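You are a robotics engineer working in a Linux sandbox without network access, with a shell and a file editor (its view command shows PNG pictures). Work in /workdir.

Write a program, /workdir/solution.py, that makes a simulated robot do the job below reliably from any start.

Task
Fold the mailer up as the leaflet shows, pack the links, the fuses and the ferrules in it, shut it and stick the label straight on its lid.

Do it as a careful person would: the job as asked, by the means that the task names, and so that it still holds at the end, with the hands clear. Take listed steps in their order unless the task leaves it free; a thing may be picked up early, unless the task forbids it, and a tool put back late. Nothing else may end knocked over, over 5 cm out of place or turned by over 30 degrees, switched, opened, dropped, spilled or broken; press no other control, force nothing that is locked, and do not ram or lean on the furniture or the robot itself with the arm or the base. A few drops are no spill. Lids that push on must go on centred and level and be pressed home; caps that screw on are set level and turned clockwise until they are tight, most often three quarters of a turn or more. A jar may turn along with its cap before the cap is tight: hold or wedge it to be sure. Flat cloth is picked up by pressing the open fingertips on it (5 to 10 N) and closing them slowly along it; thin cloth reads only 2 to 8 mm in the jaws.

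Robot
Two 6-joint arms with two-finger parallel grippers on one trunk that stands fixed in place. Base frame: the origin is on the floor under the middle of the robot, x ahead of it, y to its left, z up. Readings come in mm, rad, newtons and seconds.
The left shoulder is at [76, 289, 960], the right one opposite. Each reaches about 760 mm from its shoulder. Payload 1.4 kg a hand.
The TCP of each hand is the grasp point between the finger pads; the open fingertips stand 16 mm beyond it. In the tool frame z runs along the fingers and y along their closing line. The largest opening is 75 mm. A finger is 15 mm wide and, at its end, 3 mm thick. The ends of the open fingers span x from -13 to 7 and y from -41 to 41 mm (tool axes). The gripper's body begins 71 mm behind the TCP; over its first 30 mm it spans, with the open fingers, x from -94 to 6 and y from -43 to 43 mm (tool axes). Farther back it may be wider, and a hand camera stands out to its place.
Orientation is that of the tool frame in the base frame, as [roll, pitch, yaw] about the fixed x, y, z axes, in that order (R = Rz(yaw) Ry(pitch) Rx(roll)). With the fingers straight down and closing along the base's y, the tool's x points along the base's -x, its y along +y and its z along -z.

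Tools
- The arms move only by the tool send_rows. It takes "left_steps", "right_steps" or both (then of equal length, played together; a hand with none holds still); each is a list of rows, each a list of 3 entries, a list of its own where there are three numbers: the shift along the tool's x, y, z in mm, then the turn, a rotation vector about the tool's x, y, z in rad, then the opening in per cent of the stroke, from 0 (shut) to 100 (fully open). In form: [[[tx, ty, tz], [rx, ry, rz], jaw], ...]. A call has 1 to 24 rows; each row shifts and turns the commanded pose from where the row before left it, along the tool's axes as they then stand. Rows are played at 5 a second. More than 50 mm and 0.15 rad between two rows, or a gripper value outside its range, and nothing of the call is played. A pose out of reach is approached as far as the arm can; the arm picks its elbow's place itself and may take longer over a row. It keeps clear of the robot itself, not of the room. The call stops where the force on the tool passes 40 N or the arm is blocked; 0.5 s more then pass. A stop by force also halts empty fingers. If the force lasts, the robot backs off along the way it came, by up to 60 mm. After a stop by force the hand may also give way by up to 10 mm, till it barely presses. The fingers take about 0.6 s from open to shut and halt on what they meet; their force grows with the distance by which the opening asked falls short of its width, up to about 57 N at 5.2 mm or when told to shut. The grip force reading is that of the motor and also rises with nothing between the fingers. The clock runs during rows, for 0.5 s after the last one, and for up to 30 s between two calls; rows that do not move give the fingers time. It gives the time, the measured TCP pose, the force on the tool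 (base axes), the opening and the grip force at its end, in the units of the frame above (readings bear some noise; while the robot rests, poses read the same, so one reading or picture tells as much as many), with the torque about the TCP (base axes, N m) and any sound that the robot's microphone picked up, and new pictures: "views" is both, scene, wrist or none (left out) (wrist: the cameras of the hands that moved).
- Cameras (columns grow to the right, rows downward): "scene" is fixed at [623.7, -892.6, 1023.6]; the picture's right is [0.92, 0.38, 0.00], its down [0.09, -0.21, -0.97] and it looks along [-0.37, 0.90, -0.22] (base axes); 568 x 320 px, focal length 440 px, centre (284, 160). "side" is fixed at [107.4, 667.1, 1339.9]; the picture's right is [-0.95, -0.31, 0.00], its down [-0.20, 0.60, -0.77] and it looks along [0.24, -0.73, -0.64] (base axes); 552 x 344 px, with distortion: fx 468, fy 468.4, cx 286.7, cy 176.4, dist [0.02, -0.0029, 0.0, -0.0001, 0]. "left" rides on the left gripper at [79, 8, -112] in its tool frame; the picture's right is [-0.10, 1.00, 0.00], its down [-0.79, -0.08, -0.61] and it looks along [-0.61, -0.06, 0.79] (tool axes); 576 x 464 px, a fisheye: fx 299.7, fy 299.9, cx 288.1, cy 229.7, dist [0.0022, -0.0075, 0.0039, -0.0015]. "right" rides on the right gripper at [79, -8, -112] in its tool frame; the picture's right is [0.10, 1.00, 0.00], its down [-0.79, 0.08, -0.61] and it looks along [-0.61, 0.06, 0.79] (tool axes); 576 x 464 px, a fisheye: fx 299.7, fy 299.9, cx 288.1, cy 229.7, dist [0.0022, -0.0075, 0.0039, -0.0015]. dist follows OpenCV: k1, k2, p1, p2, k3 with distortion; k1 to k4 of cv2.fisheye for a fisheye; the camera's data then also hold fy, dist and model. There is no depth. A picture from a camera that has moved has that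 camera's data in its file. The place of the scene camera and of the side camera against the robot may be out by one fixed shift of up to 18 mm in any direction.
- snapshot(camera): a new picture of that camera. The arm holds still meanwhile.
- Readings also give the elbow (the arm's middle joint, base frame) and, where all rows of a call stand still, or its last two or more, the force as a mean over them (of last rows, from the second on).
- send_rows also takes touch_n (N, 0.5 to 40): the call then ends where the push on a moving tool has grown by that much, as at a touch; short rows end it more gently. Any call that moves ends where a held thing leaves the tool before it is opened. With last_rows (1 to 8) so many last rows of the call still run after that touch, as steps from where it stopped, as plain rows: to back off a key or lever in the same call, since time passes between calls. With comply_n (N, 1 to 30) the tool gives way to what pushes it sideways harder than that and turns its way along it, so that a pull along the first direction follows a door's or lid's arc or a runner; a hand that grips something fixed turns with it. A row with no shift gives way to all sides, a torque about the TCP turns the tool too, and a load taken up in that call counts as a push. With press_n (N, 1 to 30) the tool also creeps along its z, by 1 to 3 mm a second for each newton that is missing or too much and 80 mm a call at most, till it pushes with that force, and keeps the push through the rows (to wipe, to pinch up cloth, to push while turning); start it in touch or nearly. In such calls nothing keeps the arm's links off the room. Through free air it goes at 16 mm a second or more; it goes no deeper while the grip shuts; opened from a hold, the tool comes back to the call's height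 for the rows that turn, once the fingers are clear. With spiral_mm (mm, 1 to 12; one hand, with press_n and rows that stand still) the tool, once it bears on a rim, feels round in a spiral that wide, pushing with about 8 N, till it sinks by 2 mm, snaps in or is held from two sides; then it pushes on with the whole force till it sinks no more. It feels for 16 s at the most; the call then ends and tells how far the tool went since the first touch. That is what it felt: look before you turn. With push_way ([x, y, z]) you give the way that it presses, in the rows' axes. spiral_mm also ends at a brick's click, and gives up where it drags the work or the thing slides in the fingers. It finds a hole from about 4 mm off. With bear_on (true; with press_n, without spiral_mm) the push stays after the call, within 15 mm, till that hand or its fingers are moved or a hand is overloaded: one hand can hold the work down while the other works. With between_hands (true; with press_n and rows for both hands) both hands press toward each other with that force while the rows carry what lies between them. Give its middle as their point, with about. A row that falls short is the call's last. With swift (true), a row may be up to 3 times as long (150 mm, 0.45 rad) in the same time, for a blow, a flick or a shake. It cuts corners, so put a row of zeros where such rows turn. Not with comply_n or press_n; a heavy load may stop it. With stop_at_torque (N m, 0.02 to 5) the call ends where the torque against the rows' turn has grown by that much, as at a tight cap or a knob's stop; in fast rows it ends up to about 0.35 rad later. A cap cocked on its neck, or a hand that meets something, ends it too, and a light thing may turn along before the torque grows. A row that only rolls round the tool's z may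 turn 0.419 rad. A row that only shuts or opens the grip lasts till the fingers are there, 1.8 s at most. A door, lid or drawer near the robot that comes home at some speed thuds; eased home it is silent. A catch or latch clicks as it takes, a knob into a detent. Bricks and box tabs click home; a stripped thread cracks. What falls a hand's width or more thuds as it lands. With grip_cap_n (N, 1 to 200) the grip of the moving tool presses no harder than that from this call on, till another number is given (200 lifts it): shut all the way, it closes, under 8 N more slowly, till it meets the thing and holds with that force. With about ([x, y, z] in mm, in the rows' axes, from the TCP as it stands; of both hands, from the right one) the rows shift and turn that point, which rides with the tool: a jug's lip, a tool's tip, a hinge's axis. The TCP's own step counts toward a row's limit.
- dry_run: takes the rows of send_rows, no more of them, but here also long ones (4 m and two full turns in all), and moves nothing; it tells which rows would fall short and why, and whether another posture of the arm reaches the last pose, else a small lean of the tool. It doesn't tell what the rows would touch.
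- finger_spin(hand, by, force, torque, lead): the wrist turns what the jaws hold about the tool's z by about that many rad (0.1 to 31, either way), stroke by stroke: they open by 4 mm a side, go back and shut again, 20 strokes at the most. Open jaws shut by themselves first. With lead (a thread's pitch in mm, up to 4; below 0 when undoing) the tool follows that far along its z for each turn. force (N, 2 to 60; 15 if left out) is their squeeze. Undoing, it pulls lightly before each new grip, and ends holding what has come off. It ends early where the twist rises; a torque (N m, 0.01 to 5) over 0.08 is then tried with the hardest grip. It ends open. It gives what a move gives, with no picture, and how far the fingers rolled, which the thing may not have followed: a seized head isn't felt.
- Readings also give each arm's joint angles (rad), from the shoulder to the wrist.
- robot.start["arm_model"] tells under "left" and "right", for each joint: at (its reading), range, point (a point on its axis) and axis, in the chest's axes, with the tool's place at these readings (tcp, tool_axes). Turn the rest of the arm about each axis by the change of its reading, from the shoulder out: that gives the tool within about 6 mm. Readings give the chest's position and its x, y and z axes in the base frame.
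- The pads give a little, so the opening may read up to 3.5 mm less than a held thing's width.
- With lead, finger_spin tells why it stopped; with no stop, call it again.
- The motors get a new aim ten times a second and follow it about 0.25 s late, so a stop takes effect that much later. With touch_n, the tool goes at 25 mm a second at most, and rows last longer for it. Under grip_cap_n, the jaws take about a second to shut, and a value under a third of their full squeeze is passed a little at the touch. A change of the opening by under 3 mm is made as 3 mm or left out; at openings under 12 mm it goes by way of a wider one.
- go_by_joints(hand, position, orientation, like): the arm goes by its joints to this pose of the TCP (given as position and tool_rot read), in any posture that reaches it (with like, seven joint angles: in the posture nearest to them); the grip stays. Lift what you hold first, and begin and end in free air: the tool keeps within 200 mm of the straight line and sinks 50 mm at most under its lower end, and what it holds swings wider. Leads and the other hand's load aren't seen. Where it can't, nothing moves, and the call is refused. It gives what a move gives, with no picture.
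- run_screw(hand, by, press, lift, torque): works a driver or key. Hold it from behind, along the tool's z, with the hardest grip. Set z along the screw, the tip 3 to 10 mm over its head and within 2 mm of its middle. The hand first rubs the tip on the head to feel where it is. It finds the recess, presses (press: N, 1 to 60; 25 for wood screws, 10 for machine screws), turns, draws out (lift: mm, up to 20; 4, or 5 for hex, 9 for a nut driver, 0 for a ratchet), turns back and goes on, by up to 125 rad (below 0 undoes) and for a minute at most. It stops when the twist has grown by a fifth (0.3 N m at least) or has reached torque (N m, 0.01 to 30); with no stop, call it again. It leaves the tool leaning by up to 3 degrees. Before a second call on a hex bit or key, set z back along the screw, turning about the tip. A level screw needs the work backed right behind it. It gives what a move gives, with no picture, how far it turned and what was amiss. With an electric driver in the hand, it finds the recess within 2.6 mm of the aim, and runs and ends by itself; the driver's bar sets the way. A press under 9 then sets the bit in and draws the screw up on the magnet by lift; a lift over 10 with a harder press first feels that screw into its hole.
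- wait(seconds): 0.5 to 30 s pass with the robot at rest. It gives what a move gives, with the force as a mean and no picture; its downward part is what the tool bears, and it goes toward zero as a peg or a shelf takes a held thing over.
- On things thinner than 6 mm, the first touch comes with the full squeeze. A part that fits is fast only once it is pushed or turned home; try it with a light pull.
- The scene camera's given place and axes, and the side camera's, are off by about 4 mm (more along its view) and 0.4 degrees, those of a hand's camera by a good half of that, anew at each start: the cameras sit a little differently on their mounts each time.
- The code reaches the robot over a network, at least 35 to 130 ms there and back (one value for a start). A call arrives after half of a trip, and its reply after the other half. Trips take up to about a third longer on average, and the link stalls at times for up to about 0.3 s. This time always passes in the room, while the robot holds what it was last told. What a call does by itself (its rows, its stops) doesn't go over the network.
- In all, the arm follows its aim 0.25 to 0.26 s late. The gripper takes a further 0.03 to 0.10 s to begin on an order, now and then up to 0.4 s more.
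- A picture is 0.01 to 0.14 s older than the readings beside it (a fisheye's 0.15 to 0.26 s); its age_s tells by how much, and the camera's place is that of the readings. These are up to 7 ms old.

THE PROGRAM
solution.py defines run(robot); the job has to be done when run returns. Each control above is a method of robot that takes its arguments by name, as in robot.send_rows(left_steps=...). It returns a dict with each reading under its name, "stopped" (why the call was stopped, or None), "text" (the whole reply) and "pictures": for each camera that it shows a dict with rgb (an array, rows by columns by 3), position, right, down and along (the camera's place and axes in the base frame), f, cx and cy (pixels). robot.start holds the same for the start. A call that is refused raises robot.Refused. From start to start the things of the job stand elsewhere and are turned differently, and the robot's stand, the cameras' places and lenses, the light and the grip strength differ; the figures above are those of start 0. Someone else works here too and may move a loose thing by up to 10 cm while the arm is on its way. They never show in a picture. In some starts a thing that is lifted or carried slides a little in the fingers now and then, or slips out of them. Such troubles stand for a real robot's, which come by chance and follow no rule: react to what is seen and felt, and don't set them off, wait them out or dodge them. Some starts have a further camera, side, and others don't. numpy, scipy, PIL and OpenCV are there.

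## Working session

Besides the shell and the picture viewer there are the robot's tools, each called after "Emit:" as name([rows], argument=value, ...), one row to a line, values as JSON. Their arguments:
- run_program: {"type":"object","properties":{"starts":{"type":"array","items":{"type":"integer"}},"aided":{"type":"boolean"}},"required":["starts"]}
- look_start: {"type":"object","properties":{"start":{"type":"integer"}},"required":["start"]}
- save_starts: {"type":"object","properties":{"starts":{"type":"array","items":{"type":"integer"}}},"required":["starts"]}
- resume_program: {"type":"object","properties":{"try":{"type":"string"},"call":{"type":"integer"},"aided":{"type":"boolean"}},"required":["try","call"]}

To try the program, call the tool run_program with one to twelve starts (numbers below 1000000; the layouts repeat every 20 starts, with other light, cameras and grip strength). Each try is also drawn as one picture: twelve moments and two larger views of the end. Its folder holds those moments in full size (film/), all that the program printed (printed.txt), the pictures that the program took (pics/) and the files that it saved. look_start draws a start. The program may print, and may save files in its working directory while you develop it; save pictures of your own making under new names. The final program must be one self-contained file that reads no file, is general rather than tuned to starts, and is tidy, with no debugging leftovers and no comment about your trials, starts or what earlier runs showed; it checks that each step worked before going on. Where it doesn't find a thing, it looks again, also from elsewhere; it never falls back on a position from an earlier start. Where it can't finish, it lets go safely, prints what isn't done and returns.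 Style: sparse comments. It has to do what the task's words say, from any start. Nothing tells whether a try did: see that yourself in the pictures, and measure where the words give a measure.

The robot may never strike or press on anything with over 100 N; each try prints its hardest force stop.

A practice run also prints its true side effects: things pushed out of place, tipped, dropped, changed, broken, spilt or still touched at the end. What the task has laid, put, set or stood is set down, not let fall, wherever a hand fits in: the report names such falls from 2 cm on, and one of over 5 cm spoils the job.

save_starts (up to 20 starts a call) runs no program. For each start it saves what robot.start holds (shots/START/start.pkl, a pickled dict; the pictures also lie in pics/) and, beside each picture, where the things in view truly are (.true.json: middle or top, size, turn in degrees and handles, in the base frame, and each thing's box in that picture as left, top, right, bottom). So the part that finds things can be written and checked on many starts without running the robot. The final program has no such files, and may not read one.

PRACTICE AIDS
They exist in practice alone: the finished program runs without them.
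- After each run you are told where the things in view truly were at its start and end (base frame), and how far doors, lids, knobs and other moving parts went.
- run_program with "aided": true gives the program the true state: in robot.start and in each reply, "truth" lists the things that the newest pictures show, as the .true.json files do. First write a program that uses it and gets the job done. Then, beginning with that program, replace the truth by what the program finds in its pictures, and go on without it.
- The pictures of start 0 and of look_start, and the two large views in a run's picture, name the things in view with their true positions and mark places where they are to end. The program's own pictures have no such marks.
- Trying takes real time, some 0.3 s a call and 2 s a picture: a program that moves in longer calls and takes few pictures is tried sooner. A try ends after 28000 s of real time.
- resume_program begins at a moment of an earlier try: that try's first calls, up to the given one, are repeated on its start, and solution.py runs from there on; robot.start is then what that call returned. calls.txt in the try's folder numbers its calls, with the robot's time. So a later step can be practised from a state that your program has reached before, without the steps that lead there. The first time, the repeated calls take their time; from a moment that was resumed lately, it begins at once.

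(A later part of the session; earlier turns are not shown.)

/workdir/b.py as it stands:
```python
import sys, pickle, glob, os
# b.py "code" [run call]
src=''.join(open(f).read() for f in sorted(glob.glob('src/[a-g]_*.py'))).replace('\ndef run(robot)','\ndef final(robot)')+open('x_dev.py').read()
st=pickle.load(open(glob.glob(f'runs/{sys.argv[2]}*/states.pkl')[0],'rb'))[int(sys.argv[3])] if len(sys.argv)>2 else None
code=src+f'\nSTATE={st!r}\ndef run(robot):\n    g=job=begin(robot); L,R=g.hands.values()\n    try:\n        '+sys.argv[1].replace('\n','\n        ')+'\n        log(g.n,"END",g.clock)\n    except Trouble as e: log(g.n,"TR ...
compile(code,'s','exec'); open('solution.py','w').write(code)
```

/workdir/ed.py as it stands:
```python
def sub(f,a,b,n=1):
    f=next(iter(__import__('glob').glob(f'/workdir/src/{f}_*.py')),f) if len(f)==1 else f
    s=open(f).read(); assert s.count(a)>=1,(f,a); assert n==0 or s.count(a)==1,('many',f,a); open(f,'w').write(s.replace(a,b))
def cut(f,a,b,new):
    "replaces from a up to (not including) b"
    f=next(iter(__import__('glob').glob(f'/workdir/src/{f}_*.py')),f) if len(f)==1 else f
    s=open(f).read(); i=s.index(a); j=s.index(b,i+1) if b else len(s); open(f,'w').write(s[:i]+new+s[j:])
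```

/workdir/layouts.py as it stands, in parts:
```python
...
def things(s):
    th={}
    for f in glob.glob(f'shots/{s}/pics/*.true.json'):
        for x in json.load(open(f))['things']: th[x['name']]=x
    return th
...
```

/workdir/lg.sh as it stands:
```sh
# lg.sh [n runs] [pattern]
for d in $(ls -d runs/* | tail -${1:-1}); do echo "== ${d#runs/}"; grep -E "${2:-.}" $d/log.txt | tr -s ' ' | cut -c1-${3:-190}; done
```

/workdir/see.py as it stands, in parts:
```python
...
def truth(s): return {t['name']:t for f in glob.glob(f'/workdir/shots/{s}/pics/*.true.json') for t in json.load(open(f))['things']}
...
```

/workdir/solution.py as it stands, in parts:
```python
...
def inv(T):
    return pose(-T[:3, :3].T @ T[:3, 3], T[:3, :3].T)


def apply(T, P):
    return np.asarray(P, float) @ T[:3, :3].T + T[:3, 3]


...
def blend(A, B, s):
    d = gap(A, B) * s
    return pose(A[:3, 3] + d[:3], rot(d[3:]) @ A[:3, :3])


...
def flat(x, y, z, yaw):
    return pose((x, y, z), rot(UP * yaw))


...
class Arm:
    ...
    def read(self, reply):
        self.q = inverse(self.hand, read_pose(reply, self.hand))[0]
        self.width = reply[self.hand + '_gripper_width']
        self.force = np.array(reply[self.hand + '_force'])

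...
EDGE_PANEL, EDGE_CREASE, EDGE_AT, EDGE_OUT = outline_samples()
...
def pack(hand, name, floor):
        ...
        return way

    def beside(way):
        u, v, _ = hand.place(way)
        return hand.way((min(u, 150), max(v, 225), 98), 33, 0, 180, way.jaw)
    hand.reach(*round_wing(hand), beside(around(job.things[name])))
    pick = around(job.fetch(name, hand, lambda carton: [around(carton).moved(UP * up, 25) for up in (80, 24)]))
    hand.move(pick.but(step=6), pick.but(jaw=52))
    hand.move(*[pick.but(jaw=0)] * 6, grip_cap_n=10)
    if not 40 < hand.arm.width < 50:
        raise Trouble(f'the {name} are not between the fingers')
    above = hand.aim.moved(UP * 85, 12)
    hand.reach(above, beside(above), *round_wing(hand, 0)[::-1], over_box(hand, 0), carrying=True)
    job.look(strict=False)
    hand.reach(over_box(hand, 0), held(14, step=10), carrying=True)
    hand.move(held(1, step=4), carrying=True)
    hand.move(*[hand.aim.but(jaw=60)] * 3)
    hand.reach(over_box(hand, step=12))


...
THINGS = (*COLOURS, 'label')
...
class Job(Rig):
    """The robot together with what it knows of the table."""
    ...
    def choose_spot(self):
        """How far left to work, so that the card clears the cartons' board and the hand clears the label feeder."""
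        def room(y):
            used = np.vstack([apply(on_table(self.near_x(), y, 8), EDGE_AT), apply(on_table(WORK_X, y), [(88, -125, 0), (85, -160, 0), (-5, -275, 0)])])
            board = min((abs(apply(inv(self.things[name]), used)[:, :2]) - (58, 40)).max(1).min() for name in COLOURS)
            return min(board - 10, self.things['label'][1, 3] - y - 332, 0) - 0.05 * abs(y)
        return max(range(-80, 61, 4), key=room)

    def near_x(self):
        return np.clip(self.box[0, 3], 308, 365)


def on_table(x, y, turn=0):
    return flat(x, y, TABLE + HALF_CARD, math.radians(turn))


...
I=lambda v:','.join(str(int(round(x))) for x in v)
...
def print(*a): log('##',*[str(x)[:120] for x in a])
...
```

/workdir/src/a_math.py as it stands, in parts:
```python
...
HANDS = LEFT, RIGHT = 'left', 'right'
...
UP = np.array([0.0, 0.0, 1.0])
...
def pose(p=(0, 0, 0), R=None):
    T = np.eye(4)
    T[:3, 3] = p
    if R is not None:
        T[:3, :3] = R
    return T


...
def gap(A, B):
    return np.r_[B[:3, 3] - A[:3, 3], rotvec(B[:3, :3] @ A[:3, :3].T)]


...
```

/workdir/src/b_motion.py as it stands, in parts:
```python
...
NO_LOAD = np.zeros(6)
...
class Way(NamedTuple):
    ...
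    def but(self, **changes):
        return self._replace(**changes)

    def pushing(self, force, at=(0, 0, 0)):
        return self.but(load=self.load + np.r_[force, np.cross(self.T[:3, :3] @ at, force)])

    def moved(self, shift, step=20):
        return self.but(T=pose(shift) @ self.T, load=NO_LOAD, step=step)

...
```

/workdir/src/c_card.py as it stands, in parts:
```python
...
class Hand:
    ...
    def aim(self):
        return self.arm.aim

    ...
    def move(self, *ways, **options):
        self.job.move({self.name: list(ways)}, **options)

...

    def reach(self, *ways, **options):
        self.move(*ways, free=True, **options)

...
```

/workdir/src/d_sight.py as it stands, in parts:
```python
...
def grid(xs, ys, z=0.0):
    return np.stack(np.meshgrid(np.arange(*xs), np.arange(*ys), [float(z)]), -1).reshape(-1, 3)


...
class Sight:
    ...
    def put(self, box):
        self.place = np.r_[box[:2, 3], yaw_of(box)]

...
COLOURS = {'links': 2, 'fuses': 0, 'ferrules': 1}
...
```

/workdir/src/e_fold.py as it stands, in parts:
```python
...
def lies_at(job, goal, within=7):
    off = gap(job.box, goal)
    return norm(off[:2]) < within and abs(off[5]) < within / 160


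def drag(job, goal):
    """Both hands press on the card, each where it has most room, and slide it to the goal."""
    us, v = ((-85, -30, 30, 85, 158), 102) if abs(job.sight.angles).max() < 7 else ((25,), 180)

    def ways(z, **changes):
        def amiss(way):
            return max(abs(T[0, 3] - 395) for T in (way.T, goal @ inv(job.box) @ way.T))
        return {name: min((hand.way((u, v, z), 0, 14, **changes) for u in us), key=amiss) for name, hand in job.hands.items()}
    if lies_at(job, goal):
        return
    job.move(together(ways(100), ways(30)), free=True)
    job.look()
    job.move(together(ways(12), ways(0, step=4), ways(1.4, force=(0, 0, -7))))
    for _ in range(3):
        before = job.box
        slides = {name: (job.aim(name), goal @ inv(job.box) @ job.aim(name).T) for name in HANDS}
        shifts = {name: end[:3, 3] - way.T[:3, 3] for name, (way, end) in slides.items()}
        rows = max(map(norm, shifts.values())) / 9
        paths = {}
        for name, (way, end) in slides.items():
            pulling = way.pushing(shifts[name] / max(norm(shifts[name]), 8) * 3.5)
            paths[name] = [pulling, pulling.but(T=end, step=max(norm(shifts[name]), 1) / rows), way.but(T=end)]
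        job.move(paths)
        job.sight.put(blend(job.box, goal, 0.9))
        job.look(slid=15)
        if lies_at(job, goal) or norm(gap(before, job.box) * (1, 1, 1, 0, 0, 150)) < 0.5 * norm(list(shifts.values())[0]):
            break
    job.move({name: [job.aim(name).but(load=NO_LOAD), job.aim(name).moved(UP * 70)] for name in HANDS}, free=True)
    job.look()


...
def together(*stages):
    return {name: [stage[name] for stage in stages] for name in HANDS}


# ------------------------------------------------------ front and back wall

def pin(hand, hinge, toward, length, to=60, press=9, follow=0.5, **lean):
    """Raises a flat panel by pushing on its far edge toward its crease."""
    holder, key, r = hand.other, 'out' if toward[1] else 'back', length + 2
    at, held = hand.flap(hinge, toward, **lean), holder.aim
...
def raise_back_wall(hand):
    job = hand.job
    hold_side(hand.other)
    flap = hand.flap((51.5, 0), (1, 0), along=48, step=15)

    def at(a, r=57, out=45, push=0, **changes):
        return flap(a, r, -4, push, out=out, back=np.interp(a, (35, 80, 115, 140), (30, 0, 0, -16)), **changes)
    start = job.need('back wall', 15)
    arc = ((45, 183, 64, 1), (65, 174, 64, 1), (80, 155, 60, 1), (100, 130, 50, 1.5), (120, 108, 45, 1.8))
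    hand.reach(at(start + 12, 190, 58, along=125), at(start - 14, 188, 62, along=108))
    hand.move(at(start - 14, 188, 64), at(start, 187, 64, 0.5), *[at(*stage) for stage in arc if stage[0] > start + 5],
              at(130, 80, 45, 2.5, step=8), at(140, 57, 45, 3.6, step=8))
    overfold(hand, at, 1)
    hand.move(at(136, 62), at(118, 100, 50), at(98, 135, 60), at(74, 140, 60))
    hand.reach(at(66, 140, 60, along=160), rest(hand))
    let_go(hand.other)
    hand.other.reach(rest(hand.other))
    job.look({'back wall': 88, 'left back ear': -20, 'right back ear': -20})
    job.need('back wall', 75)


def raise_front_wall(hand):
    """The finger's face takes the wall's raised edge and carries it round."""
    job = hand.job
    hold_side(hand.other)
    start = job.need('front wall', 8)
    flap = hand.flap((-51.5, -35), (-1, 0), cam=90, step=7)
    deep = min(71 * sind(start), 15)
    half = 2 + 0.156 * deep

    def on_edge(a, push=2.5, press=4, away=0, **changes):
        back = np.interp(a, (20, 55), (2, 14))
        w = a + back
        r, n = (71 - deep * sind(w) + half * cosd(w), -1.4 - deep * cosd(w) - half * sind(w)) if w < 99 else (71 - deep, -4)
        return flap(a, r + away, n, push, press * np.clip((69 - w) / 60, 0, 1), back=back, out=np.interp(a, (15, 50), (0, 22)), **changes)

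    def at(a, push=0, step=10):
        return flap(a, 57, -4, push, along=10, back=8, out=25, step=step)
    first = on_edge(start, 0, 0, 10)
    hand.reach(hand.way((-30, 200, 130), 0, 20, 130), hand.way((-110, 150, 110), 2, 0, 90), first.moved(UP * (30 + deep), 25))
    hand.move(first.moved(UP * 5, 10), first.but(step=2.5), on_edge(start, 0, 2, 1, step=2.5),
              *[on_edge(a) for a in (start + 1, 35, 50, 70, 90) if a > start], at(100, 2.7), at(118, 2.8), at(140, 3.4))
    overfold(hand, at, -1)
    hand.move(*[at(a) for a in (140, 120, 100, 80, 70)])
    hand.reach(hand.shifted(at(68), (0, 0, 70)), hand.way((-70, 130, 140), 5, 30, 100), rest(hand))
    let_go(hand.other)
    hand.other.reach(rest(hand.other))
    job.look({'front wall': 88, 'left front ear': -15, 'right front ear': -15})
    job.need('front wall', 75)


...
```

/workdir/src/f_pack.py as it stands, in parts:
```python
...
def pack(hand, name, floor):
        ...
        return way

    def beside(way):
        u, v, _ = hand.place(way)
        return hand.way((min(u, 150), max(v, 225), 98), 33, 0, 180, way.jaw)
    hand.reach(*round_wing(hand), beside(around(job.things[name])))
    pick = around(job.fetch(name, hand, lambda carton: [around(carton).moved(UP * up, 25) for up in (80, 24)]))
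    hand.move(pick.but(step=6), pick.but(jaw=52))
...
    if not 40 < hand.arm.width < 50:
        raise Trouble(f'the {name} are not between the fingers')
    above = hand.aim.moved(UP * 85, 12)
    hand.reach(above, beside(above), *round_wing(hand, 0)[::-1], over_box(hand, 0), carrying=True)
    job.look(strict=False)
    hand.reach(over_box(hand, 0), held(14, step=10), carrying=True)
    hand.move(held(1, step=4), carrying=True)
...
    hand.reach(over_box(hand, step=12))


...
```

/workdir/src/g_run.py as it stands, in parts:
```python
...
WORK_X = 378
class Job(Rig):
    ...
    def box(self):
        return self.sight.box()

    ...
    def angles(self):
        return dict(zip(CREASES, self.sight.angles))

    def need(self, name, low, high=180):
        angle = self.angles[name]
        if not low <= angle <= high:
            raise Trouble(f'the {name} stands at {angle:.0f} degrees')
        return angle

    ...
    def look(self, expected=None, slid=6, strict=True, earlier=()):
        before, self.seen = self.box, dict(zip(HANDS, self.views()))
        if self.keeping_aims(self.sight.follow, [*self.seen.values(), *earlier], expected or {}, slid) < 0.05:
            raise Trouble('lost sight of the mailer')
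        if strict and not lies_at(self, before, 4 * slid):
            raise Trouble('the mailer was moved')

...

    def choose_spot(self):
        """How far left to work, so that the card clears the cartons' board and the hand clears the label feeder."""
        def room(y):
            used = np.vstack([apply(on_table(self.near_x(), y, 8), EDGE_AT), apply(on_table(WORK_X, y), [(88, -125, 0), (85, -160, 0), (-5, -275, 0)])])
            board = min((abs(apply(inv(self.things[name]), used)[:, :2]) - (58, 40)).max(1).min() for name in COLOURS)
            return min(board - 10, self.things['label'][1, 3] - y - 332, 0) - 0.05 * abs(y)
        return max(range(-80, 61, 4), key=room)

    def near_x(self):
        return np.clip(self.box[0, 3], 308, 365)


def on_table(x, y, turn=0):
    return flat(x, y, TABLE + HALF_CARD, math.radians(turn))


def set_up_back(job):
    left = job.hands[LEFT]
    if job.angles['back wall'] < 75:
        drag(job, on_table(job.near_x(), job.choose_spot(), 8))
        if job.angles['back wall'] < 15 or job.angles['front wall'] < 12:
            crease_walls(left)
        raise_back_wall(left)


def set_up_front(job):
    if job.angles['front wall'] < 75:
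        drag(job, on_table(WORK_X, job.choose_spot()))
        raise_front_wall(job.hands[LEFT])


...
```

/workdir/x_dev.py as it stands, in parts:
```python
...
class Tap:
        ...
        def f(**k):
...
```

```bash
cd /workdir && python3 - <<'E'
from ed import *
sub('c','''    def reach(self, *ways, **options):''','''    def set_jaws(self, jaw, rows, **options):
        """Gives the opening as one order; by way of narrower ones the jaws would squeeze harder than they are told."""
        self.arm.aim = self.aim.but(jaw=jaw)
        self.move(*[self.aim] * rows, **options)

    def reach(self, *ways, **options):''')
sub('f','''    hand.move(*[pick.but(jaw=0)] * 6, grip_cap_n=10)
''','''    hand.set_jaws(0, 8, grip_cap_n=7.5)
''')
sub('f','''    hand.move(*[hand.aim.but(jaw=60)] * 3)
''','''    hand.set_jaws(60, 4)
''')
E
sed -n 1,60p runs/119_start75/log.txt | cut -c1-190
```

```text
14 surveyed  box354,-14,20,0 gauge 0,0,0,0,0,0 li-1,-1 fu-1,-1 fe1,-1 la0,0
14 drag   t=15
 17 look | e-2,0,0
 22 look box357,-46,10,0 links@107,-251,16,12,0 fuses@124,-328,16,12,0 ferrules@141,-404,16,12,0 | e-2,0,0
 26 look box355,-56,8,0 links@118,-242,16,16,0 | e-1,0,0
 30 look | e-2,1,0
31 crease_walls l t=43
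 35 look | e-1,0,-1
 44 look LbackE=23 | e-1,0,0 LbackE+1(24)
 49 look | e-1,0,0
 61 look box357,-60,7,0 front=26 LbackE=44 | e-3,3,1 front+0(35)? LbackE-0(9)
 65 look | e-3,2,1
 73 look back=28 LbackE=26 | e0,1,0 back-0(81)? LbackE+0(15)
74 raise_back_wall l t=116
 85 look box343,-60,12,0 back=80 LbackE=3 Rwing=-4 | e-1,1,1 back-0(27)? LbackE-0(32) RbackE+0(18)
86 drag   t=152
 89 look | e-3,0,0
 94 look box373,-59,2,0 | e-2,1,0
 98 look box380,-57,0,0 | e-2,0,0
 102 look | e-3,1,0
103 raise_front_wall l t=167
 106 look | e-2,0,0
 119 look front=88 back=77 LfrontE=-13 RfrontE=-13 | e0,1,0 front-1(62)? LfrontE+1(12) RfrontE+1(15)
120 grip_front_wall l t=211
 123 look | e-1,1,0
126 slide l t=220
128 fold_ear r 1 True t=223
 135 look box385,-57,0,0 back=70 RbackE=92 | e-3,1,0 RbackE-1(16)
136 fold_ear r -1 False t=245
 142 look RfrontE=99 | e-1,1,1 RfrontE-6(9)
143 trim_back_wall r t=268
 148 look back=80 | e-2,2,0 back-0(163)
 154 look | e-2,1,0 back-0(168)
 160 look Rwing=2 | e-1,2,0 back+0(172)
 166 look | e-1,2,0 back+0(172)
## Trying again: the back wall stands at 81 degrees
167 withdraw l t=308
169 withdraw r t=316
 177 look | e1,2,0 RfrontE-0(33) RbackE-0(37)? Router+0(97) Rinner+0(67)
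178 grip_front_wall l t=325
 181 look | e0,1,0
184 slide l t=335
 187 look box380,-57,-1,0 | e0,1,1
190 fold_ear r 1 True t=343
190 fold_ear r -1 False t=343
190 trim_back_wall r t=343
 195 look | e-2,2,0 back-0(164)
 201 look | e-3,2,0 back-0(164)
 207 look | e-2,2,0 back-0(169)
 213 look | e-2,2,0 back-0(171)
## Trying again: the back wall stands at 80 degrees
214 withdraw l t=379
216 withdraw r t=387
 224 look | e1,1,0 RfrontE-0(27) RbackE+0(37)? Router+1(106)? Rinner+0(75)
225 grip_front_wall l t=396
 228 look | e0,1,0
231 slide l t=406
233 fold_ear r 1 True t=410
233 fold_ear r -1 False t=410
233 trim_back_wall r t=410
```

```bash
cd /workdir && for d in runs/119_* runs/116_* runs/113_*; do echo -n "${d#runs/} "; grep -A2 -E "raise_(back|front)_wall" $d/log.txt | grep look | sed -E 's/ [LR](back|front)E[^ ]*//g' | tr -s ' ' | tr '\n' ';' | cut -c1-210; echo; done
```

```text
119_start63  89 look box299,46,6,0 back=90 Rwing=6 | e-3,3,1 back-0(78)? Rwing-6; 110 look | e-2,4,1; 123 look front=89 back=84 | e-2,5,1 front-1(97)? Rwing-5;

119_start64  85 look box371,5,13,0 back=156 | e-1,-5,0 back-63(70)?; 102 look box383,7,4,0 | e-4,-5,0; 115 look front=89 back=85 | e-2,-5,0 front-1(94)?;

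119_start66  81 look back=91 Rwing=-4 | e4,-1,1 back-1(81)?; 98 look | e5,-1,0; 111 look front=90 back=87 | e7,0,0 front-2(73)?;

119_start68  85 look back=91 Rwing=-4 | e2,2,1 back-1(83)?; 106 look | e1,4,0; 119 look front=89 back=87 | e4,3,1 front-1(100)?;

119_start71  85 look back=152 Rwing=-4 | e-2,4,1 back-63(73)?; 106 look | e-2,6,1; 119 look front=88 back=86 | e-1,6,1 front-2(91)?;

119_start72  85 look box377,5,7,0 back=97 Rwing=7 | e-2,-3,0 back-6(60)? Rwing-7; 102 look | e-3,-1,0; 115 look box387,6,2,0 front=89 back=87 | e-3,-3,-1 front-1(98)? Rwing-6;

119_start73  85 look back=104 Rwing=-6 | e4,1,0 back-13(70)? Rwing+5; 106 look | e3,-1,0; 119 look front=91 back=89 | e4,0,0 front-2(63)?;

119_start74  85 look box358,4,9,0 back=100 | e3,-2,-1 back-7(77)?; 102 look | e2,-4,-1; 115 look box365,11,2,0 front=90 back=88 | e5,-2,-1 front-2(79)?;

119_start75  85 look box343,-60,12,0 back=80 Rwing=-4 | e-1,1,1 back-0(27)?; 106 look | e-2,0,0; 119 look front=88 back=77 | e0,1,0 front-1(62)?;

119_start76  81 look back=103 Rwing=-5 | e-1,2,1 back-11(66)? Rwing+6; 98 look | e1,3,1; 111 look front=89 back=90 | e0,4,1 front-2(105)?;

119_start78  85 look back=100 | e-2,4,1 back-8(64)?; 102 look | e-3,5,1; 115 look front=90 back=88 | e-1,5,1 front-2(89)?;

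119_start79  85 look back=91 | e-2,-2,1 back-0(78)?; 106 look | e-2,-1,0; 119 look front=91 back=86 | e-1,-2,0 front-1(57)?;

116_start40  85 look back=89 Rwing=-4 | e3,5,1 back-0(68)?; 106 look | e3,4,1; 119 look front=89 back=85 | e4,6,1 front-2(103)?;

116_start41  85 look back=91 | e6,1,0 back+0(69)?; 106 look | e5,0,0; 119 look front=89 back=87 | e6,2,-1 front-2(97)?;

116_start44  85 look box370,4,12,0 back=156 | e-2,-5,0 back-64(60)?; 102 look | e-4,-6,0; 116 look front=89 back=87 | e-1,-5,0 front-1(102)?;

116_start45  81 look box346,15,11,0 back=92 | e-2,2,0 back+0(71)?; 102 look box383,18,0,0 | e-2,2,0; 115 look front=89 back=88 | e-1,3,0 front-1(98)?;

116_start47  85 look back=92 Rwing=-5 | e-2,-2,1 back-1(54)?; 102 look | e-1,-2,1; 115 look front=89 back=89 | e-1,-1,1 front-1(103)?;

116_start50  85 look back=92 Rwing=-6 | e1,-1,1 back-1(66)? Rwing+5; 102 look | e-1,-1,0; 115 look front=89 back=88 | e1,-1,0 front-1(97)?;

113_start22  83 look box309,-37,7,0 back=91 Rwing=-5 | e1,-2,-1 back-1(75)?; 104 look | e1,-1,0; 118 look front=89 back=86 | e2,-1,0 front-1(101)?;

113_start29  83 look box360,-69,9,0 back=156 Rwing=10 | e1,0,0 back-63(60)? Rwing-9; 100 look box372,-69,1,0 | e1,0,0 Rwing-9; 113 look box372,-66,2,0 front=88 back=90 | e3,1,0 front-2(83)? Rwing-9;

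113_start37  83 look box356,0,10,0 back=92 Rwing=-4 | e0,0,0 back-0(68)?; 100 look | e-1,1,0; 113 look front=89 back=89 | e0,0,0 front-2(102)?;
```

```bash
cd /workdir && python3 - <<'E'
from ed import *
sub('e',"job.need('back wall', 75)","job.need('back wall', STANDS)")
sub('e',"job.need('front wall', 75)","job.need('front wall', STANDS - 2)")
sub('e',"""# ------------------------------------------------------ front and back wall
""","""# ------------------------------------------------------ front and back wall

STANDS = 85

""")
sub('g',"if job.angles['back wall'] < 75:","if job.angles['back wall'] < STANDS:")
sub('g',"if job.angles['front wall'] < 75:","if job.angles['front wall'] < STANDS - 2:")
E
python3 b.py "g.fix=0
for _,*step in STEPS: g.attempt(*step)" 119_start75 85
```

```text
Traceback (most recent call last):
  File "/workdir/b.py", line 4, in <module>
    st=pickle.load(open(glob.glob(f'runs/{sys.argv[2]}*/states.pkl')[0],'rb'))[int(sys.argv[3])] if len(sys.argv)>2 else None
       ~~~~~~~~~~~~~~~~~~~~~~~~~~~~~~~~~~~~~~~~~~~~~~~~~~~~~~~~~~~~~~~~~~~~~~~^^^^^^^^^^^^^^^^^^
KeyError: 85
```

Emit:
resume_program(try="119_start75", call=85, aided=true)

```text
start 75: the program ran to its end; ended at 1084 s after 360 calls; force stops 0; side effects: none; picture: runs/134_start75/film.png
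truly, at the start (base frame, mm): mailer middle [354.0, -14.0, 721.0], turned -70.0 degrees; links middle [528.0, -247.0, 737.0], turned 12.0 degrees; mailer inside top [358.0, -13.0, 723.0], turned -70.0 degrees; fuses middle [544.0, -324.0, 737.0], turned 12.0 degrees; ferrules middle [560.0, -400.0, 737.0], turned 12.0 degrees; label middle [451.0, 272.0, 795.0], turned -90.0 degrees; mailer left front ear middle [239.0, 53.0, 721.0], turned to -0.0 degrees (shut 90.0, open 0.0); mailer left outer wall middle [313.0, 98.0, 721.0], turned to -0.0 degrees (shut 90.0, open 0.0); mailer left wall top middle [300.0, 134.0, 721.0], turned to -0.0 degrees (shut 90.0, open 0.0); mailer front wall middle [273.0, -44.0, 721.0], turned to 0.0 degrees (shut 90.0, open 0.0); mailer left inner wall middle [287.0, 170.0, 721.0], turned to -0.0 degrees (shut 90.0, open 0.0); mailer left back ear middle [399.0, 112.0, 721.0], turned to 0.0 degrees (shut 90.0, open 0.0); mailer back wall middle [436.0, 16.0, 721.0], turned to -0.0 degrees (shut 90.0, open 0.0); mailer right front ear middle [309.0, -140.0, 721.0], turned to -0.0 degrees (shut 90.0, open 0.0); mailer right outer wall middle [395.0, -126.0, 721.0], turned to -0.0 degrees (shut 90.0, open 0.0); mailer left lid wing middle [482.0, 137.0, 721.0], turned to 0.0 degrees (shut 90.0, open 0.0)
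truly, at the end (base frame, mm): mailer middle [343.0, -60.0, 722.0], turned -78.0 degrees; links middle [505.0, -279.0, 737.0], turned 24.0 degrees; mailer inside top [347.0, -59.0, 723.0], turned -78.0 degrees; fuses middle [536.0, -350.0, 737.0], turned 24.0 degrees; ferrules middle [568.0, -421.0, 737.0], turned 24.0 degrees; label middle [451.0, 272.0, 795.0], turned -90.0 degrees; mailer left lid wing middle [392.0, 51.0, 840.0], turned to 0.0 degrees (shut 90.0, open 0.0); mailer right lid wing middle [435.0, -140.0, 840.0], turned to -3.7 degrees (shut 90.0, open 0.0); mailer left inner wall middle [301.0, 132.0, 723.0], turned to 1.0 degrees (shut 90.0, open 0.0); mailer right inner wall middle [384.0, -251.0, 722.0], turned to 0.6 degrees (shut 90.0, open 0.0); mailer left back ear middle [376.0, 53.0, 755.0], turned to 2.9 degrees (shut 90.0, open 0.0); mailer left wall top middle [309.0, 95.0, 722.0], turned to 0.7 degrees (shut 90.0, open 0.0); mailer right wall top middle [376.0, -214.0, 722.0], turned to -0.6 degrees (shut 90.0, open 0.0); mailer left outer wall middle [318.0, 57.0, 722.0], turned to 0.0 degrees (shut 90.0, open 0.0); mailer right back ear middle [421.0, -148.0, 755.0], turned to -1.0 degrees (shut 90.0, open 0.0); mailer right outer wall middle [368.0, -176.0, 722.0], turned to -0.0 degrees (shut 90.0, open 0.0)
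truly, parts that move: mailer left front ear turns from 90 (shut) to 0 (open) degrees: -0 at the start, -0 to -0 on the way, -0 at the end; mailer left outer wall turns from 90 (shut) to 0 (open) degrees: -0 at the start, -10.5 to 0.2 on the way, 0 at the end; mailer left wall top turns from 90 (shut) to 0 (open) degrees: -0 at the start, -0 to 0.7 on the way, 0.7 at the end; mailer front wall turns from 90 (shut) to 0 (open) degrees: 0 at the start, 0 to 54.9 on the way, 25.9 at the end; mailer left inner wall turns from 90 (shut) to 0 (open) degrees: -0 at the start, -0 to 1 on the way, 1 at the end; mailer left back ear turns from 90 (shut) to 0 (open) degrees: 0 at the start, -7.9 to 53.1 on the way, 2.9 at the end; mailer back wall turns from 90 (shut) to 0 (open) degrees: -0 at the start, -0.3 to 139.6 on the way, 80.1 at the end; mailer right front ear turns from 90 (shut) to 0 (open) degrees: -0 at the start, -0.8 to 0.2 on the way, 0.2 at the end
```

```bash
cd /workdir && python3 an.py 1; ./lg.sh 1 . 170 | head -24;  ./lg.sh 1 "latch|click|turned|hover|END|TROUBLE" 170
```

```text
== 134_start75 686 END 1084.3
== 134_start75
jump 59 [0. 0.3 0. 0. 0. 0. 0. 0. 0.8 0. 0.6 0.1 0. 0. 0.8 0. 0.6 0. 0. 0. 0. 0.4 0.6 0. 0. 0. 0. 0. 0. 0. 0. 0. 0. 0. 0. 0. 0. 0. 0. 0. 0. 0.
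 0. 0. 0. 0. 0. 0. 0. 0. 0. 0. 0. 0. 0. 0. 0.6 0.3 0.3 0. ]
ramp 59 [0. 0.1 0. 0. 0. 0.1 0. 0.1 0. 0. 0. 0. 0. 0. 0.1 0.8 0.1 0.8 0. 0. 0. 0. 0.1 0. 0. 0.1 0.7 0. 0. 0. 0. 0. 0. 0. 0. 0. 0. 0. 0. 0. 0.1 0.
 0. 0. 0.1 0. 0. 0. 0. 0.1 0.7 0. 0. 0. 0. 0. 0.1 1. 0. 0. ]
686 END 1084.3
== 134_start75
686 END 1084.3
```

```bash
cd /workdir && sed -i "s|^# b.py \"code\" \[run call\]|# b.py \"code\" [run call]\nopen('solution.py','w').write('def run(robot): print(\"BUILD FAILED\")')|" b.py && cat > brd.py <<'E'
exec(open('see.py').read())
from scipy.spatial import ConvexHull
for s in range(20):
    T=truth(s); m=T['mailer']; b=T.get('spares board')
    if b is None: print(s,'no board'); continue
    B=flat(*b['centre'][:2],721.4,math.radians(b['yaw'])); half=np.array(b['size'][:2])/2
    j=Job.__new__(Job); j.things={n:flat(*T[n]['centre'],math.radians(T[n]['yaw']+90*(n=='label'))) for n in THINGS}
    M=flat(*m['centre'][:2],721.4,math.radians(m['yaw']+90)); Job.box=property(lambda s:M)
    y=j.choose_spot(); G=on_table(j.near_x(),y,8)
    def clear(A):
        d=abs(apply(inv(B)@A,EDGE_AT)[:,:2])-half
        return d.max(1).min()
    print(s,I(np.r_[M[:2,3],m['yaw']+90]),'->',I(G[:2,3]),'board',I(np.r_[b['centre'][:2],b['yaw'],b['size']]),'clear',I([clear(blend(M,G,t)) for t in np.linspace(0,1,6)]),'links',I(apply(inv(B),T['links']['centre'])[:2]),I(apply(inv(B),T['ferrules']['centre'])[:2]))
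E
./r brd.py
```

```text
0 no board
1 no board
2 270,-45,-22 -> 308,-36 board 459,-352,-87,224,106,9 clear 3,17,34,52,44,16 links -79,8 77,7
3 no board
4 no board
5 no board
6 no board
7 no board
8 no board
9 no board
10 no board
11 no board
12 no board
13 no board
14 no board
15 no board
16 no board
17 no board
18 no board
19 256,53,29 -> 308,48 board 475,-243,-93,224,106,9 clear 22,25,28,31,36,41 links -78,8 79,9
```

```bash
cd /workdir && python3 - <<'E'
from ed import *
sub('brd.py',"""b=T.get('spares board')
    if b is None: print(s,'no board'); continue
""","""c=np.mean([T[n]['centre'] for n in COLOURS],0); yw=math.radians(T['links']['yaw']); yw=(yw+1.57)%math.pi-1.57
    b=dict(centre=c-8*np.array([math.cos(yw),math.sin(yw),0]),yaw=math.degrees(yw)-90,size=(224,106,9))
""")
sub('brd.py',",'links',I(apply(inv(B),T['links']['centre'])[:2]),I(apply(inv(B),T['ferrules']['centre'])[:2]))",",'y0',I([clear(on_table(WORK_X,y))]))")
sub('brd.py',"b['yaw'],b['size']]","b['yaw']]")
E
./r brd.py; grep -n "EDGE_AT" src/d_sight.py | head -3
```

```text
0 279,31,-21 -> 308,12 board 481,-269,-85 clear 4,9,19,31,45,35 y0 -6
1 307,-41,13 -> 308,8 board 480,-284,-94 clear 22,28,34,38,43,47 y0 7
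2 270,-45,-22 -> 308,-36 board 459,-351,-87 clear 3,17,33,52,44,16 y0 -22
3 246,37,-14 -> 308,44 board 493,-252,-98 clear 31,23,21,38,55,58 y0 25
4 412,105,25 -> 365,0 board 568,-246,-95 clear 34,10,17,36,42,23 y0 -2
5 351,0,10 -> 351,16 board 529,-221,-94 clear 7,8,9,10,11,13 y0 -7
6 301,89,2 -> 308,60 board 481,-204,-101 clear 49,44,40,37,34,31 y0 11
7 414,-27,-5 -> 365,-8 board 553,-350,-90 clear 51,55,57,59,58,58 y0 74
8 301,21,1 -> 308,0 board 435,-378,-6 clear 96,92,88,84,80,76 y0 84
9 366,-40,21 -> 365,-68 board 599,-355,-98 clear 71,79,81,76,73,58 y0 33
10 333,52,32 -> 333,0 board 481,-305,-90 clear 27,17,18,2,0,18 y0 3
11 290,-90,17 -> 308,4 board 495,-286,-91 clear 6,16,20,33,46,58 y0 18
12 424,65,-17 -> 365,0 board 564,-250,-94 clear 19,20,22,24,26,28 y0 3
13 317,-21,22 -> 317,12 board 525,-227,-91 clear 17,17,21,23,20,17 y0 -7
14 377,-18,11 -> 365,8 board 583,-232,-95 clear 1,4,7,10,13,16 y0 -9
15 354,-14,20 -> 354,-56 board 536,-325,-78 clear 6,-2,6,16,25,32 y0 14
16 324,10,3 -> 324,0 board 552,-256,-94 clear 25,27,28,29,31,32 y0 10
17 381,100,27 -> 365,0 board 516,-339,-3 clear 158,133,109,86,65,46 y0 50
18 373,-69,7 -> 365,0 board 600,-302,-90 clear 9,23,38,52,64,77 y0 56
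19 256,53,29 -> 308,48 board 475,-244,-93 clear 23,25,28,32,36,41 y0 2
124:EDGE_PANEL, EDGE_CREASE, EDGE_AT, EDGE_OUT = outline_samples()
156:        P, out, face = each(frames[panel], EDGE_AT[keep]), each(frames[panel], EDGE_OUT[keep], 0), frames[panel, :3, 2]
```

```bash
cd /workdir && python3 - <<'E'
from ed import *
sub('brd.py',"""    def clear(A):
        d=abs(apply(inv(B)@A,EDGE_AT)[:,:2])-half""","""    def clear(A,P=EDGE_AT):
        d=abs(apply(inv(B)@A,P)[:,:2])-half""")
sub('brd.py',"I([clear(on_table(WORK_X,y))])","I([clear(blend(G,on_table(WORK_X,y),t),EDGE_AT[EDGE_AT[:,0]<54]) for t in np.linspace(0,1,5)]),'least',round(min(clear(blend(M,G,t)) for t in np.linspace(0,1,30))),'label',I(T['label']['centre'][:2])")
E
./r brd.py; grep -h -E "look.*(links|ferrules)@[0-9]+,-[0-9]{3}" runs/11[369]_*/log.txt | head; grep -l -E "look.*(links|ferrules)@[0-9]+,-[0-9]{3}" runs/1[01]*/log.txt
```

```text
0 279,31,-21 -> 308,12 board 481,-269,-85 clear 4,9,19,31,45,35 y0 35,26,15,4,-6 least 3 label 397,340
1 307,-41,13 -> 308,8 board 480,-284,-94 clear 22,28,34,38,43,47 y0 47,37,27,17,7 least 22 label 393,342
2 270,-45,-22 -> 308,-36 board 459,-351,-87 clear 3,17,33,52,44,16 y0 16,6,-4,-13,-22 least 3 label 396,298
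3 246,37,-14 -> 308,44 board 493,-252,-98 clear 31,23,21,38,55,58 y0 65,55,45,35,25 least 17 label 377,401
4 412,105,25 -> 365,0 board 568,-246,-95 clear 34,10,17,36,42,23 y0 75,79,84,88,92 least 7 label 474,366
5 351,0,10 -> 351,16 board 529,-221,-94 clear 7,8,9,10,11,13 y0 49,50,51,52,51 least 7 label 442,405
6 301,89,2 -> 308,60 board 481,-204,-101 clear 49,44,40,37,34,31 y0 50,40,30,20,11 least 31 label 403,416
7 414,-27,-5 -> 365,-8 board 553,-350,-90 clear 51,55,57,59,58,58 y0 58,63,67,71,73 least 51 label 486,326
8 301,21,1 -> 308,0 board 435,-378,-6 clear 96,92,88,84,80,76 y0 76,78,79,81,84 least 76 label 445,427
9 366,-40,21 -> 365,-68 board 599,-355,-98 clear 71,79,81,76,73,58 y0 112,116,120,124,129 least 58 label 498,264
10 333,52,32 -> 333,0 board 481,-305,-90 clear 27,17,18,2,0,18 y0 18,14,11,7,3 least -4 label 377,363
11 290,-90,17 -> 308,4 board 495,-286,-91 clear 6,16,20,33,46,58 y0 58,49,38,28,18 least 6 label 378,376
12 424,65,-17 -> 365,0 board 564,-250,-94 clear 19,20,22,24,26,28 y0 71,75,80,84,87 least 19 label 494,417
13 317,-21,22 -> 317,12 board 525,-227,-91 clear 17,17,21,23,20,17 y0 79,71,63,53,43 least 17 label 433,360
14 377,-18,11 -> 365,8 board 583,-232,-95 clear 1,4,7,10,13,16 y0 90,94,98,102,106 least 1 label 485,410
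15 354,-14,20 -> 354,-56 board 536,-325,-78 clear 6,-2,6,16,25,32 y0 32,30,30,28,26 least -2 label 451,272
16 324,10,3 -> 324,0 board 552,-256,-94 clear 25,27,28,29,31,32 y0 100,94,88,83,75 least 25 label 441,424
17 381,100,27 -> 365,0 board 516,-339,-3 clear 158,133,109,86,65,46 y0 46,47,47,47,50 least 46 label 446,469
18 373,-69,7 -> 365,0 board 600,-302,-90 clear 9,23,38,52,64,77 y0 105,110,112,114,116 least 9 label 484,376
19 256,53,29 -> 308,48 board 475,-244,-93 clear 23,25,28,32,36,41 y0 41,31,21,12,2 least 23 label 385,390
 92 look box368,-35,0,0 links@107,-241,16,-1,0 fuses@106,-318,16,-1,0 ferrules@105,-396,16,-1,0 | e0,-1,0
 128 look box379,-15,-1,0 links@106,-259,16,-1,0 | e0,-1,1
 22 look box381,14,14,0 links@150,-231,16,-18,0 fuses@125,-304,16,-18,0 ferrules@101,-379,16,-18,0 | e-3,-2,-1
 22 look box331,10,15,0 links@88,-277,16,-13,0 fuses@71,-353,16,-13,0 ferrules@54,-429,16,-13,0 | e0,-1,0
 26 look box331,0,8,0 links@121,-258,16,-5,0 fuses@115,-336,16,-4,0 ferrules@108,-414,16,-5,0 | e-1,-1,0
 125 look box382,45,2,0 links@101,-288,16,0,0 fuses@101,-366,16,0,0 | e-1,-1,0
 22 look box357,-46,10,0 links@107,-251,16,12,0 fuses@124,-328,16,12,0 ferrules@141,-404,16,12,0 | e-2,0,0
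 26 look box355,-56,8,0 links@118,-242,16,16,0 | e-1,0,0
runs/101_start19/log.txt
runs/102_start10/log.txt
runs/102_start6/log.txt
runs/106_start6/log.txt
runs/112_start22/log.txt
runs/113_start22/log.txt
runs/116_start44/log.txt
runs/116_start50/log.txt
runs/119_start75/log.txt
```

```bash
cd /workdir && cat > q.py <<'E'
exec(open('see.py').read())
for s in (0,2,5,9,15):
    T=truth(s); l=T['label']; f=T.get('label feeder')
    if f: print(s,f['size'],I(apply(inv(flat(*l['centre'],math.radians(l['yaw']+90))),f['centre'])),l['yaw'],f['yaw'])
print(len(EDGE_AT)); 
E
./r q.py; grep -n "^def grid" -A3 src/d_sight.py
```

```text
855
9:def grid(xs, ys, z=0.0):
10-    return np.stack(np.meshgrid(np.arange(*xs), np.arange(*ys), [float(z)]), -1).reshape(-1, 3)
11-
12-
```

```bash
cd /workdir && cat > q.py <<'E'
exec(open('see.py').read())
seen=0
for f in sorted(glob.glob('runs/11[369]_*/states.pkl')):
    S=pickle.load(open(f,'rb'))
    for k in sorted(S):
        T=pickle.loads(S[k])[0]['true']
        if 'label feeder' in T and T['label']['centre'][2]==795:
            l=T['label']; ff=T['label feeder']; print(f[5:16],ff['size'],I(apply(inv(flat(*l['centre'],math.radians(l['yaw']+90))),ff['centre'])),l['yaw'],ff['yaw']); seen+=1; break
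    if seen>3: break
E
./r q.py
```

```text
113_start22 [120.0, 118.0, 75.0] 45,0,-38 -91.0 -91.0
113_start29 [120.0, 118.0, 75.0] 45,0,-38 -92.0 -92.0
113_start37 [120.0, 118.0, 75.0] 45,0,-38 -91.0 -91.0
116_start40 [120.0, 118.0, 75.0] 46,-1,-38 -91.0 -91.0
```

```bash
cd /workdir && python3 - <<'E'
from ed import *
cut('g','    def choose_spot(self):','    def near_x(self):','''    def room(self, frame, more=()):
        """How far the flat part of the card, and any more points, would keep from the cartons' board and the feeder."""
        lying = EDGE_AT[EDGE_AT[:, 0] < (54 if self.angles['back wall'] > 15 else 300)]
        P = np.vstack([apply(frame, lying), *more])
        blocks = [(self.things[name], (60, 40)) for name in COLOURS] + [(self.things['label'] @ pose((45, 0, 0)), (60, 60))]
        return min((abs(apply(inv(T), P)[:, :2]) - half).max(1).min() for T, half in blocks)

    def choose_spot(self, x=WORK_X, turn=0, from_label=300):
        """How far left to work, so that card and hands have room on both sides."""
        def merit(y):
            right_hand = apply(on_table(WORK_X, y), [(88, -125, 0), (85, -160, 0), (-5, -275, 0)])
            return min(self.room(on_table(x, y, turn), right_hand) - 10, self.things['label'][1, 3] - y - from_label, 0) - 0.05 * abs(y)
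        return max(range(-80, 61, 4), key=merit)

    def detour(self, goal):
        """A place to slide the card by way of, where the straight way would brush something."""
        def merit(shift):
            via = pose(shift) @ middle
            passed = [blend(end, via, s) for end in (self.box, goal) for s in (0.2, 0.4, 0.6, 0.8, 1)]
            return min(*map(self.room, passed), 10) - 0.12 * norm(shift)
        middle = blend(self.box, goal, 0.5)
        shift = max(grid((-32, 33, 16), (-32, 33, 16)), key=merit)
        return pose(shift) @ middle if shift.any() else None

''')
sub('g',"drag(job, on_table(job.near_x(), job.choose_spot(), 8))","x = np.clip(job.box[0, 3], 308, 365)\n        drag(job, on_table(x, job.choose_spot(x, 8, 332), 8))")
cut('g','\n    def near_x(self):','\n\ndef on_table','')
cut('e','''    if lies_at(job, goal):
        return
    job.move(together(ways(100)''','''    job.move({name: [job.aim(name).but(load=NO_LOAD), job.aim(name).moved(UP * 70)]''','''
    def pull(to):
        """Tells whether the card followed."""
        before, paths = job.box, {}
        slides = {name: (job.aim(name), to @ inv(before) @ job.aim(name).T) for name in HANDS}
        shifts = {name: end[:3, 3] - way.T[:3, 3] for name, (way, end) in slides.items()}
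        rows = max(map(norm, shifts.values())) / 9
        for name, (way, end) in slides.items():
            pulling = way.pushing(shifts[name] / max(norm(shifts[name]), 8) * 3.5)
            paths[name] = [pulling, pulling.but(T=end, step=max(norm(shifts[name]), 1) / rows), way.but(T=end)]
        job.move(paths)
        job.sight.put(blend(before, to, 0.9))
        job.look(slid=15)
        return norm(gap(before, job.box) * (1, 1, 1, 0, 0, 150)) > 0.5 * norm(shifts[LEFT])
    if lies_at(job, goal):
        return
    job.move(together(ways(100), ways(30)), free=True)
    job.look()
    job.move(together(ways(12), ways(0, step=4), ways(1.4, force=(0, 0, -7))))
    via = job.detour(goal)
    if via is not None:
        pull(via)
    for _ in range(3):
        if lies_at(job, goal) or not pull(goal):
            break
''')
E
sed -n '/^def drag/,/^def slide/p' src/e_fold.py; sed -n '/def detour/,/^def set_up_front/p' src/g_run.py | tail -22
cat > brd.py <<'E'
exec(open('see.py').read())
for s in range(20):
    T=truth(s); m=T['mailer']
    c=np.mean([T[n]['centre'] for n in COLOURS],0); yw=math.radians(T['links']['yaw']); yw=(yw+1.57)%math.pi-1.57
    B=flat(*(c-8*np.array([math.cos(yw),math.sin(yw),0]))[:2],721.4,yw-math.pi/2); half=np.array([112,53])
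    j=Job.__new__(Job); j.things={n:flat(*T[n]['centre'],math.radians(T[n]['yaw']+90*(n=='label'))) for n in THINGS}
    M=flat(*m['centre'][:2],721.4,math.radians(m['yaw']+90)); Job.box=property(lambda s:M); Job.angles={'back wall':0}
    def least(goal,P):
        t=time.time(); via=j.detour(goal); t=time.time()-t; route=[M,goal] if via is None else [M,via,goal]
        c=min((abs(apply(inv(B)@blend(a,b,t),P)[:,:2])-half).max(1).min() for a,b in zip(route,route[1:]) for t in np.linspace(.1,1,19))
        return I(goal[:2,3]),'via',via is not None and I((via[:3,3]-blend(M,goal,.5)[:3,3])[:2]),'least',round(c)
    x=np.clip(M[0,3],308,365); G=on_table(x,j.choose_spot(x,8,332),8); a=least(G,EDGE_AT); M=G; Job.angles={'back wall':90}
    print(s,*a,'|',*least(on_table(WORK_X,j.choose_spot()),EDGE_AT[EDGE_AT[:,0]<54]),'label',I(T['label']['centre'][:2]))
E
./r brd.py
```

```text
def drag(job, goal):
    """Both hands press on the card, each where it has most room, and slide it to the goal."""
    us, v = ((-85, -30, 30, 85, 158), 102) if abs(job.sight.angles).max() < 7 else ((25,), 180)

    def ways(z, **changes):
        def amiss(way):
            return max(abs(T[0, 3] - 395) for T in (way.T, goal @ inv(job.box) @ way.T))
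        return {name: min((hand.way((u, v, z), 0, 14, **changes) for u in us), key=amiss) for name, hand in job.hands.items()}

    def pull(to):
        """Tells whether the card followed."""
        before, paths = job.box, {}
        slides = {name: (job.aim(name), to @ inv(before) @ job.aim(name).T) for name in HANDS}
        shifts = {name: end[:3, 3] - way.T[:3, 3] for name, (way, end) in slides.items()}
        rows = max(map(norm, shifts.values())) / 9
        for name, (way, end) in slides.items():
            pulling = way.pushing(shifts[name] / max(norm(shifts[name]), 8) * 3.5)
            paths[name] = [pulling, pulling.but(T=end, step=max(norm(shifts[name]), 1) / rows), way.but(T=end)]
        job.move(paths)
        job.sight.put(blend(before, to, 0.9))
        job.look(slid=15)
        return norm(gap(before, job.box) * (1, 1, 1, 0, 0, 150)) > 0.5 * norm(shifts[LEFT])
    if lies_at(job, goal):
        return
    job.move(together(ways(100), ways(30)), free=True)
    job.look()
    job.move(together(ways(12), ways(0, step=4), ways(1.4, force=(0, 0, -7))))
    via = job.detour(goal)
    if via is not None:
        pull(via)
    for _ in range(3):
        if lies_at(job, goal) or not pull(goal):
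            break
    job.move({name: [job.aim(name).but(load=NO_LOAD), job.aim(name).moved(UP * 70)] for name in HANDS}, free=True)
    job.look()


def slide(hand, goal):
            passed = [blend(end, via, s) for end in (self.box, goal) for s in (0.2, 0.4, 0.6, 0.8, 1)]
            return min(*map(self.room, passed), 10) - 0.12 * norm(shift)
        middle = blend(self.box, goal, 0.5)
        shift = max(grid((-32, 33, 16), (-32, 33, 16)), key=merit)
        return pose(shift) @ middle if shift.any() else None


def on_table(x, y, turn=0):
    return flat(x, y, TABLE + HALF_CARD, math.radians(turn))


def set_up_back(job):
    left = job.hands[LEFT]
    if job.angles['back wall'] < STANDS:
        x = np.clip(job.box[0, 3], 308, 365)
        drag(job, on_table(x, job.choose_spot(x, 8, 332), 8))
        if job.angles['back wall'] < 15 or job.angles['front wall'] < 12:
            crease_walls(left)
        raise_back_wall(left)


def set_up_front(job):
0 308,12 via 0,32 least 6 | 378,4 via -32,0 least -6 label 397,340
1 308,8 via False least 24 | 378,32 via False least 9 label 393,342
2 308,-36 via 0,32 least 9 | 378,0 via -16,16 least 11 label 396,298
3 308,44 via False least 17 | 378,44 via False least 25 label 377,401
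4 365,0 via 0,16 least 10 | 378,0 via False least 77 label 474,366
5 351,16 via 0,32 least 8 | 378,0 via False least 50 label 442,405
6 308,60 via False least 31 | 378,60 via False least 11 label 403,416
7 365,-8 via False least 53 | 378,0 via False least 60 label 486,326
8 308,0 via False least 76 | 378,0 via False least 77 label 445,427
9 365,-68 via False least 58 | 378,-36 via False least 114 label 498,264
10 333,0 via -32,16 least 11 | 378,56 via -16,0 least 13 label 377,363
11 308,4 via 0,16 least 11 | 378,4 via False least 18 label 378,376
12 365,0 via False least 20 | 378,0 via False least 73 label 494,417
13 317,12 via False least 17 | 378,0 via False least 43 label 433,360
14 365,8 via 0,32 least 5 | 378,0 via False least 91 label 485,410
15 354,-56 via -32,32 least 8 | 378,-28 via False least 30 label 451,272
16 324,0 via False least 26 | 378,0 via False least 75 label 441,424
17 365,0 via False least 46 | 378,0 via False least 46 label 446,469
18 365,0 via False least 16 | 378,0 via False least 107 label 484,376
19 308,48 via False least 24 | 378,60 via -16,0 least 3 label 385,390
```

```bash
cd /workdir && python3 b.py "g.fix=0
for _,*step in STEPS: g.attempt(*step)" 119_start75 86 && wc -l solution.py
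```

```text
2004 solution.py
```

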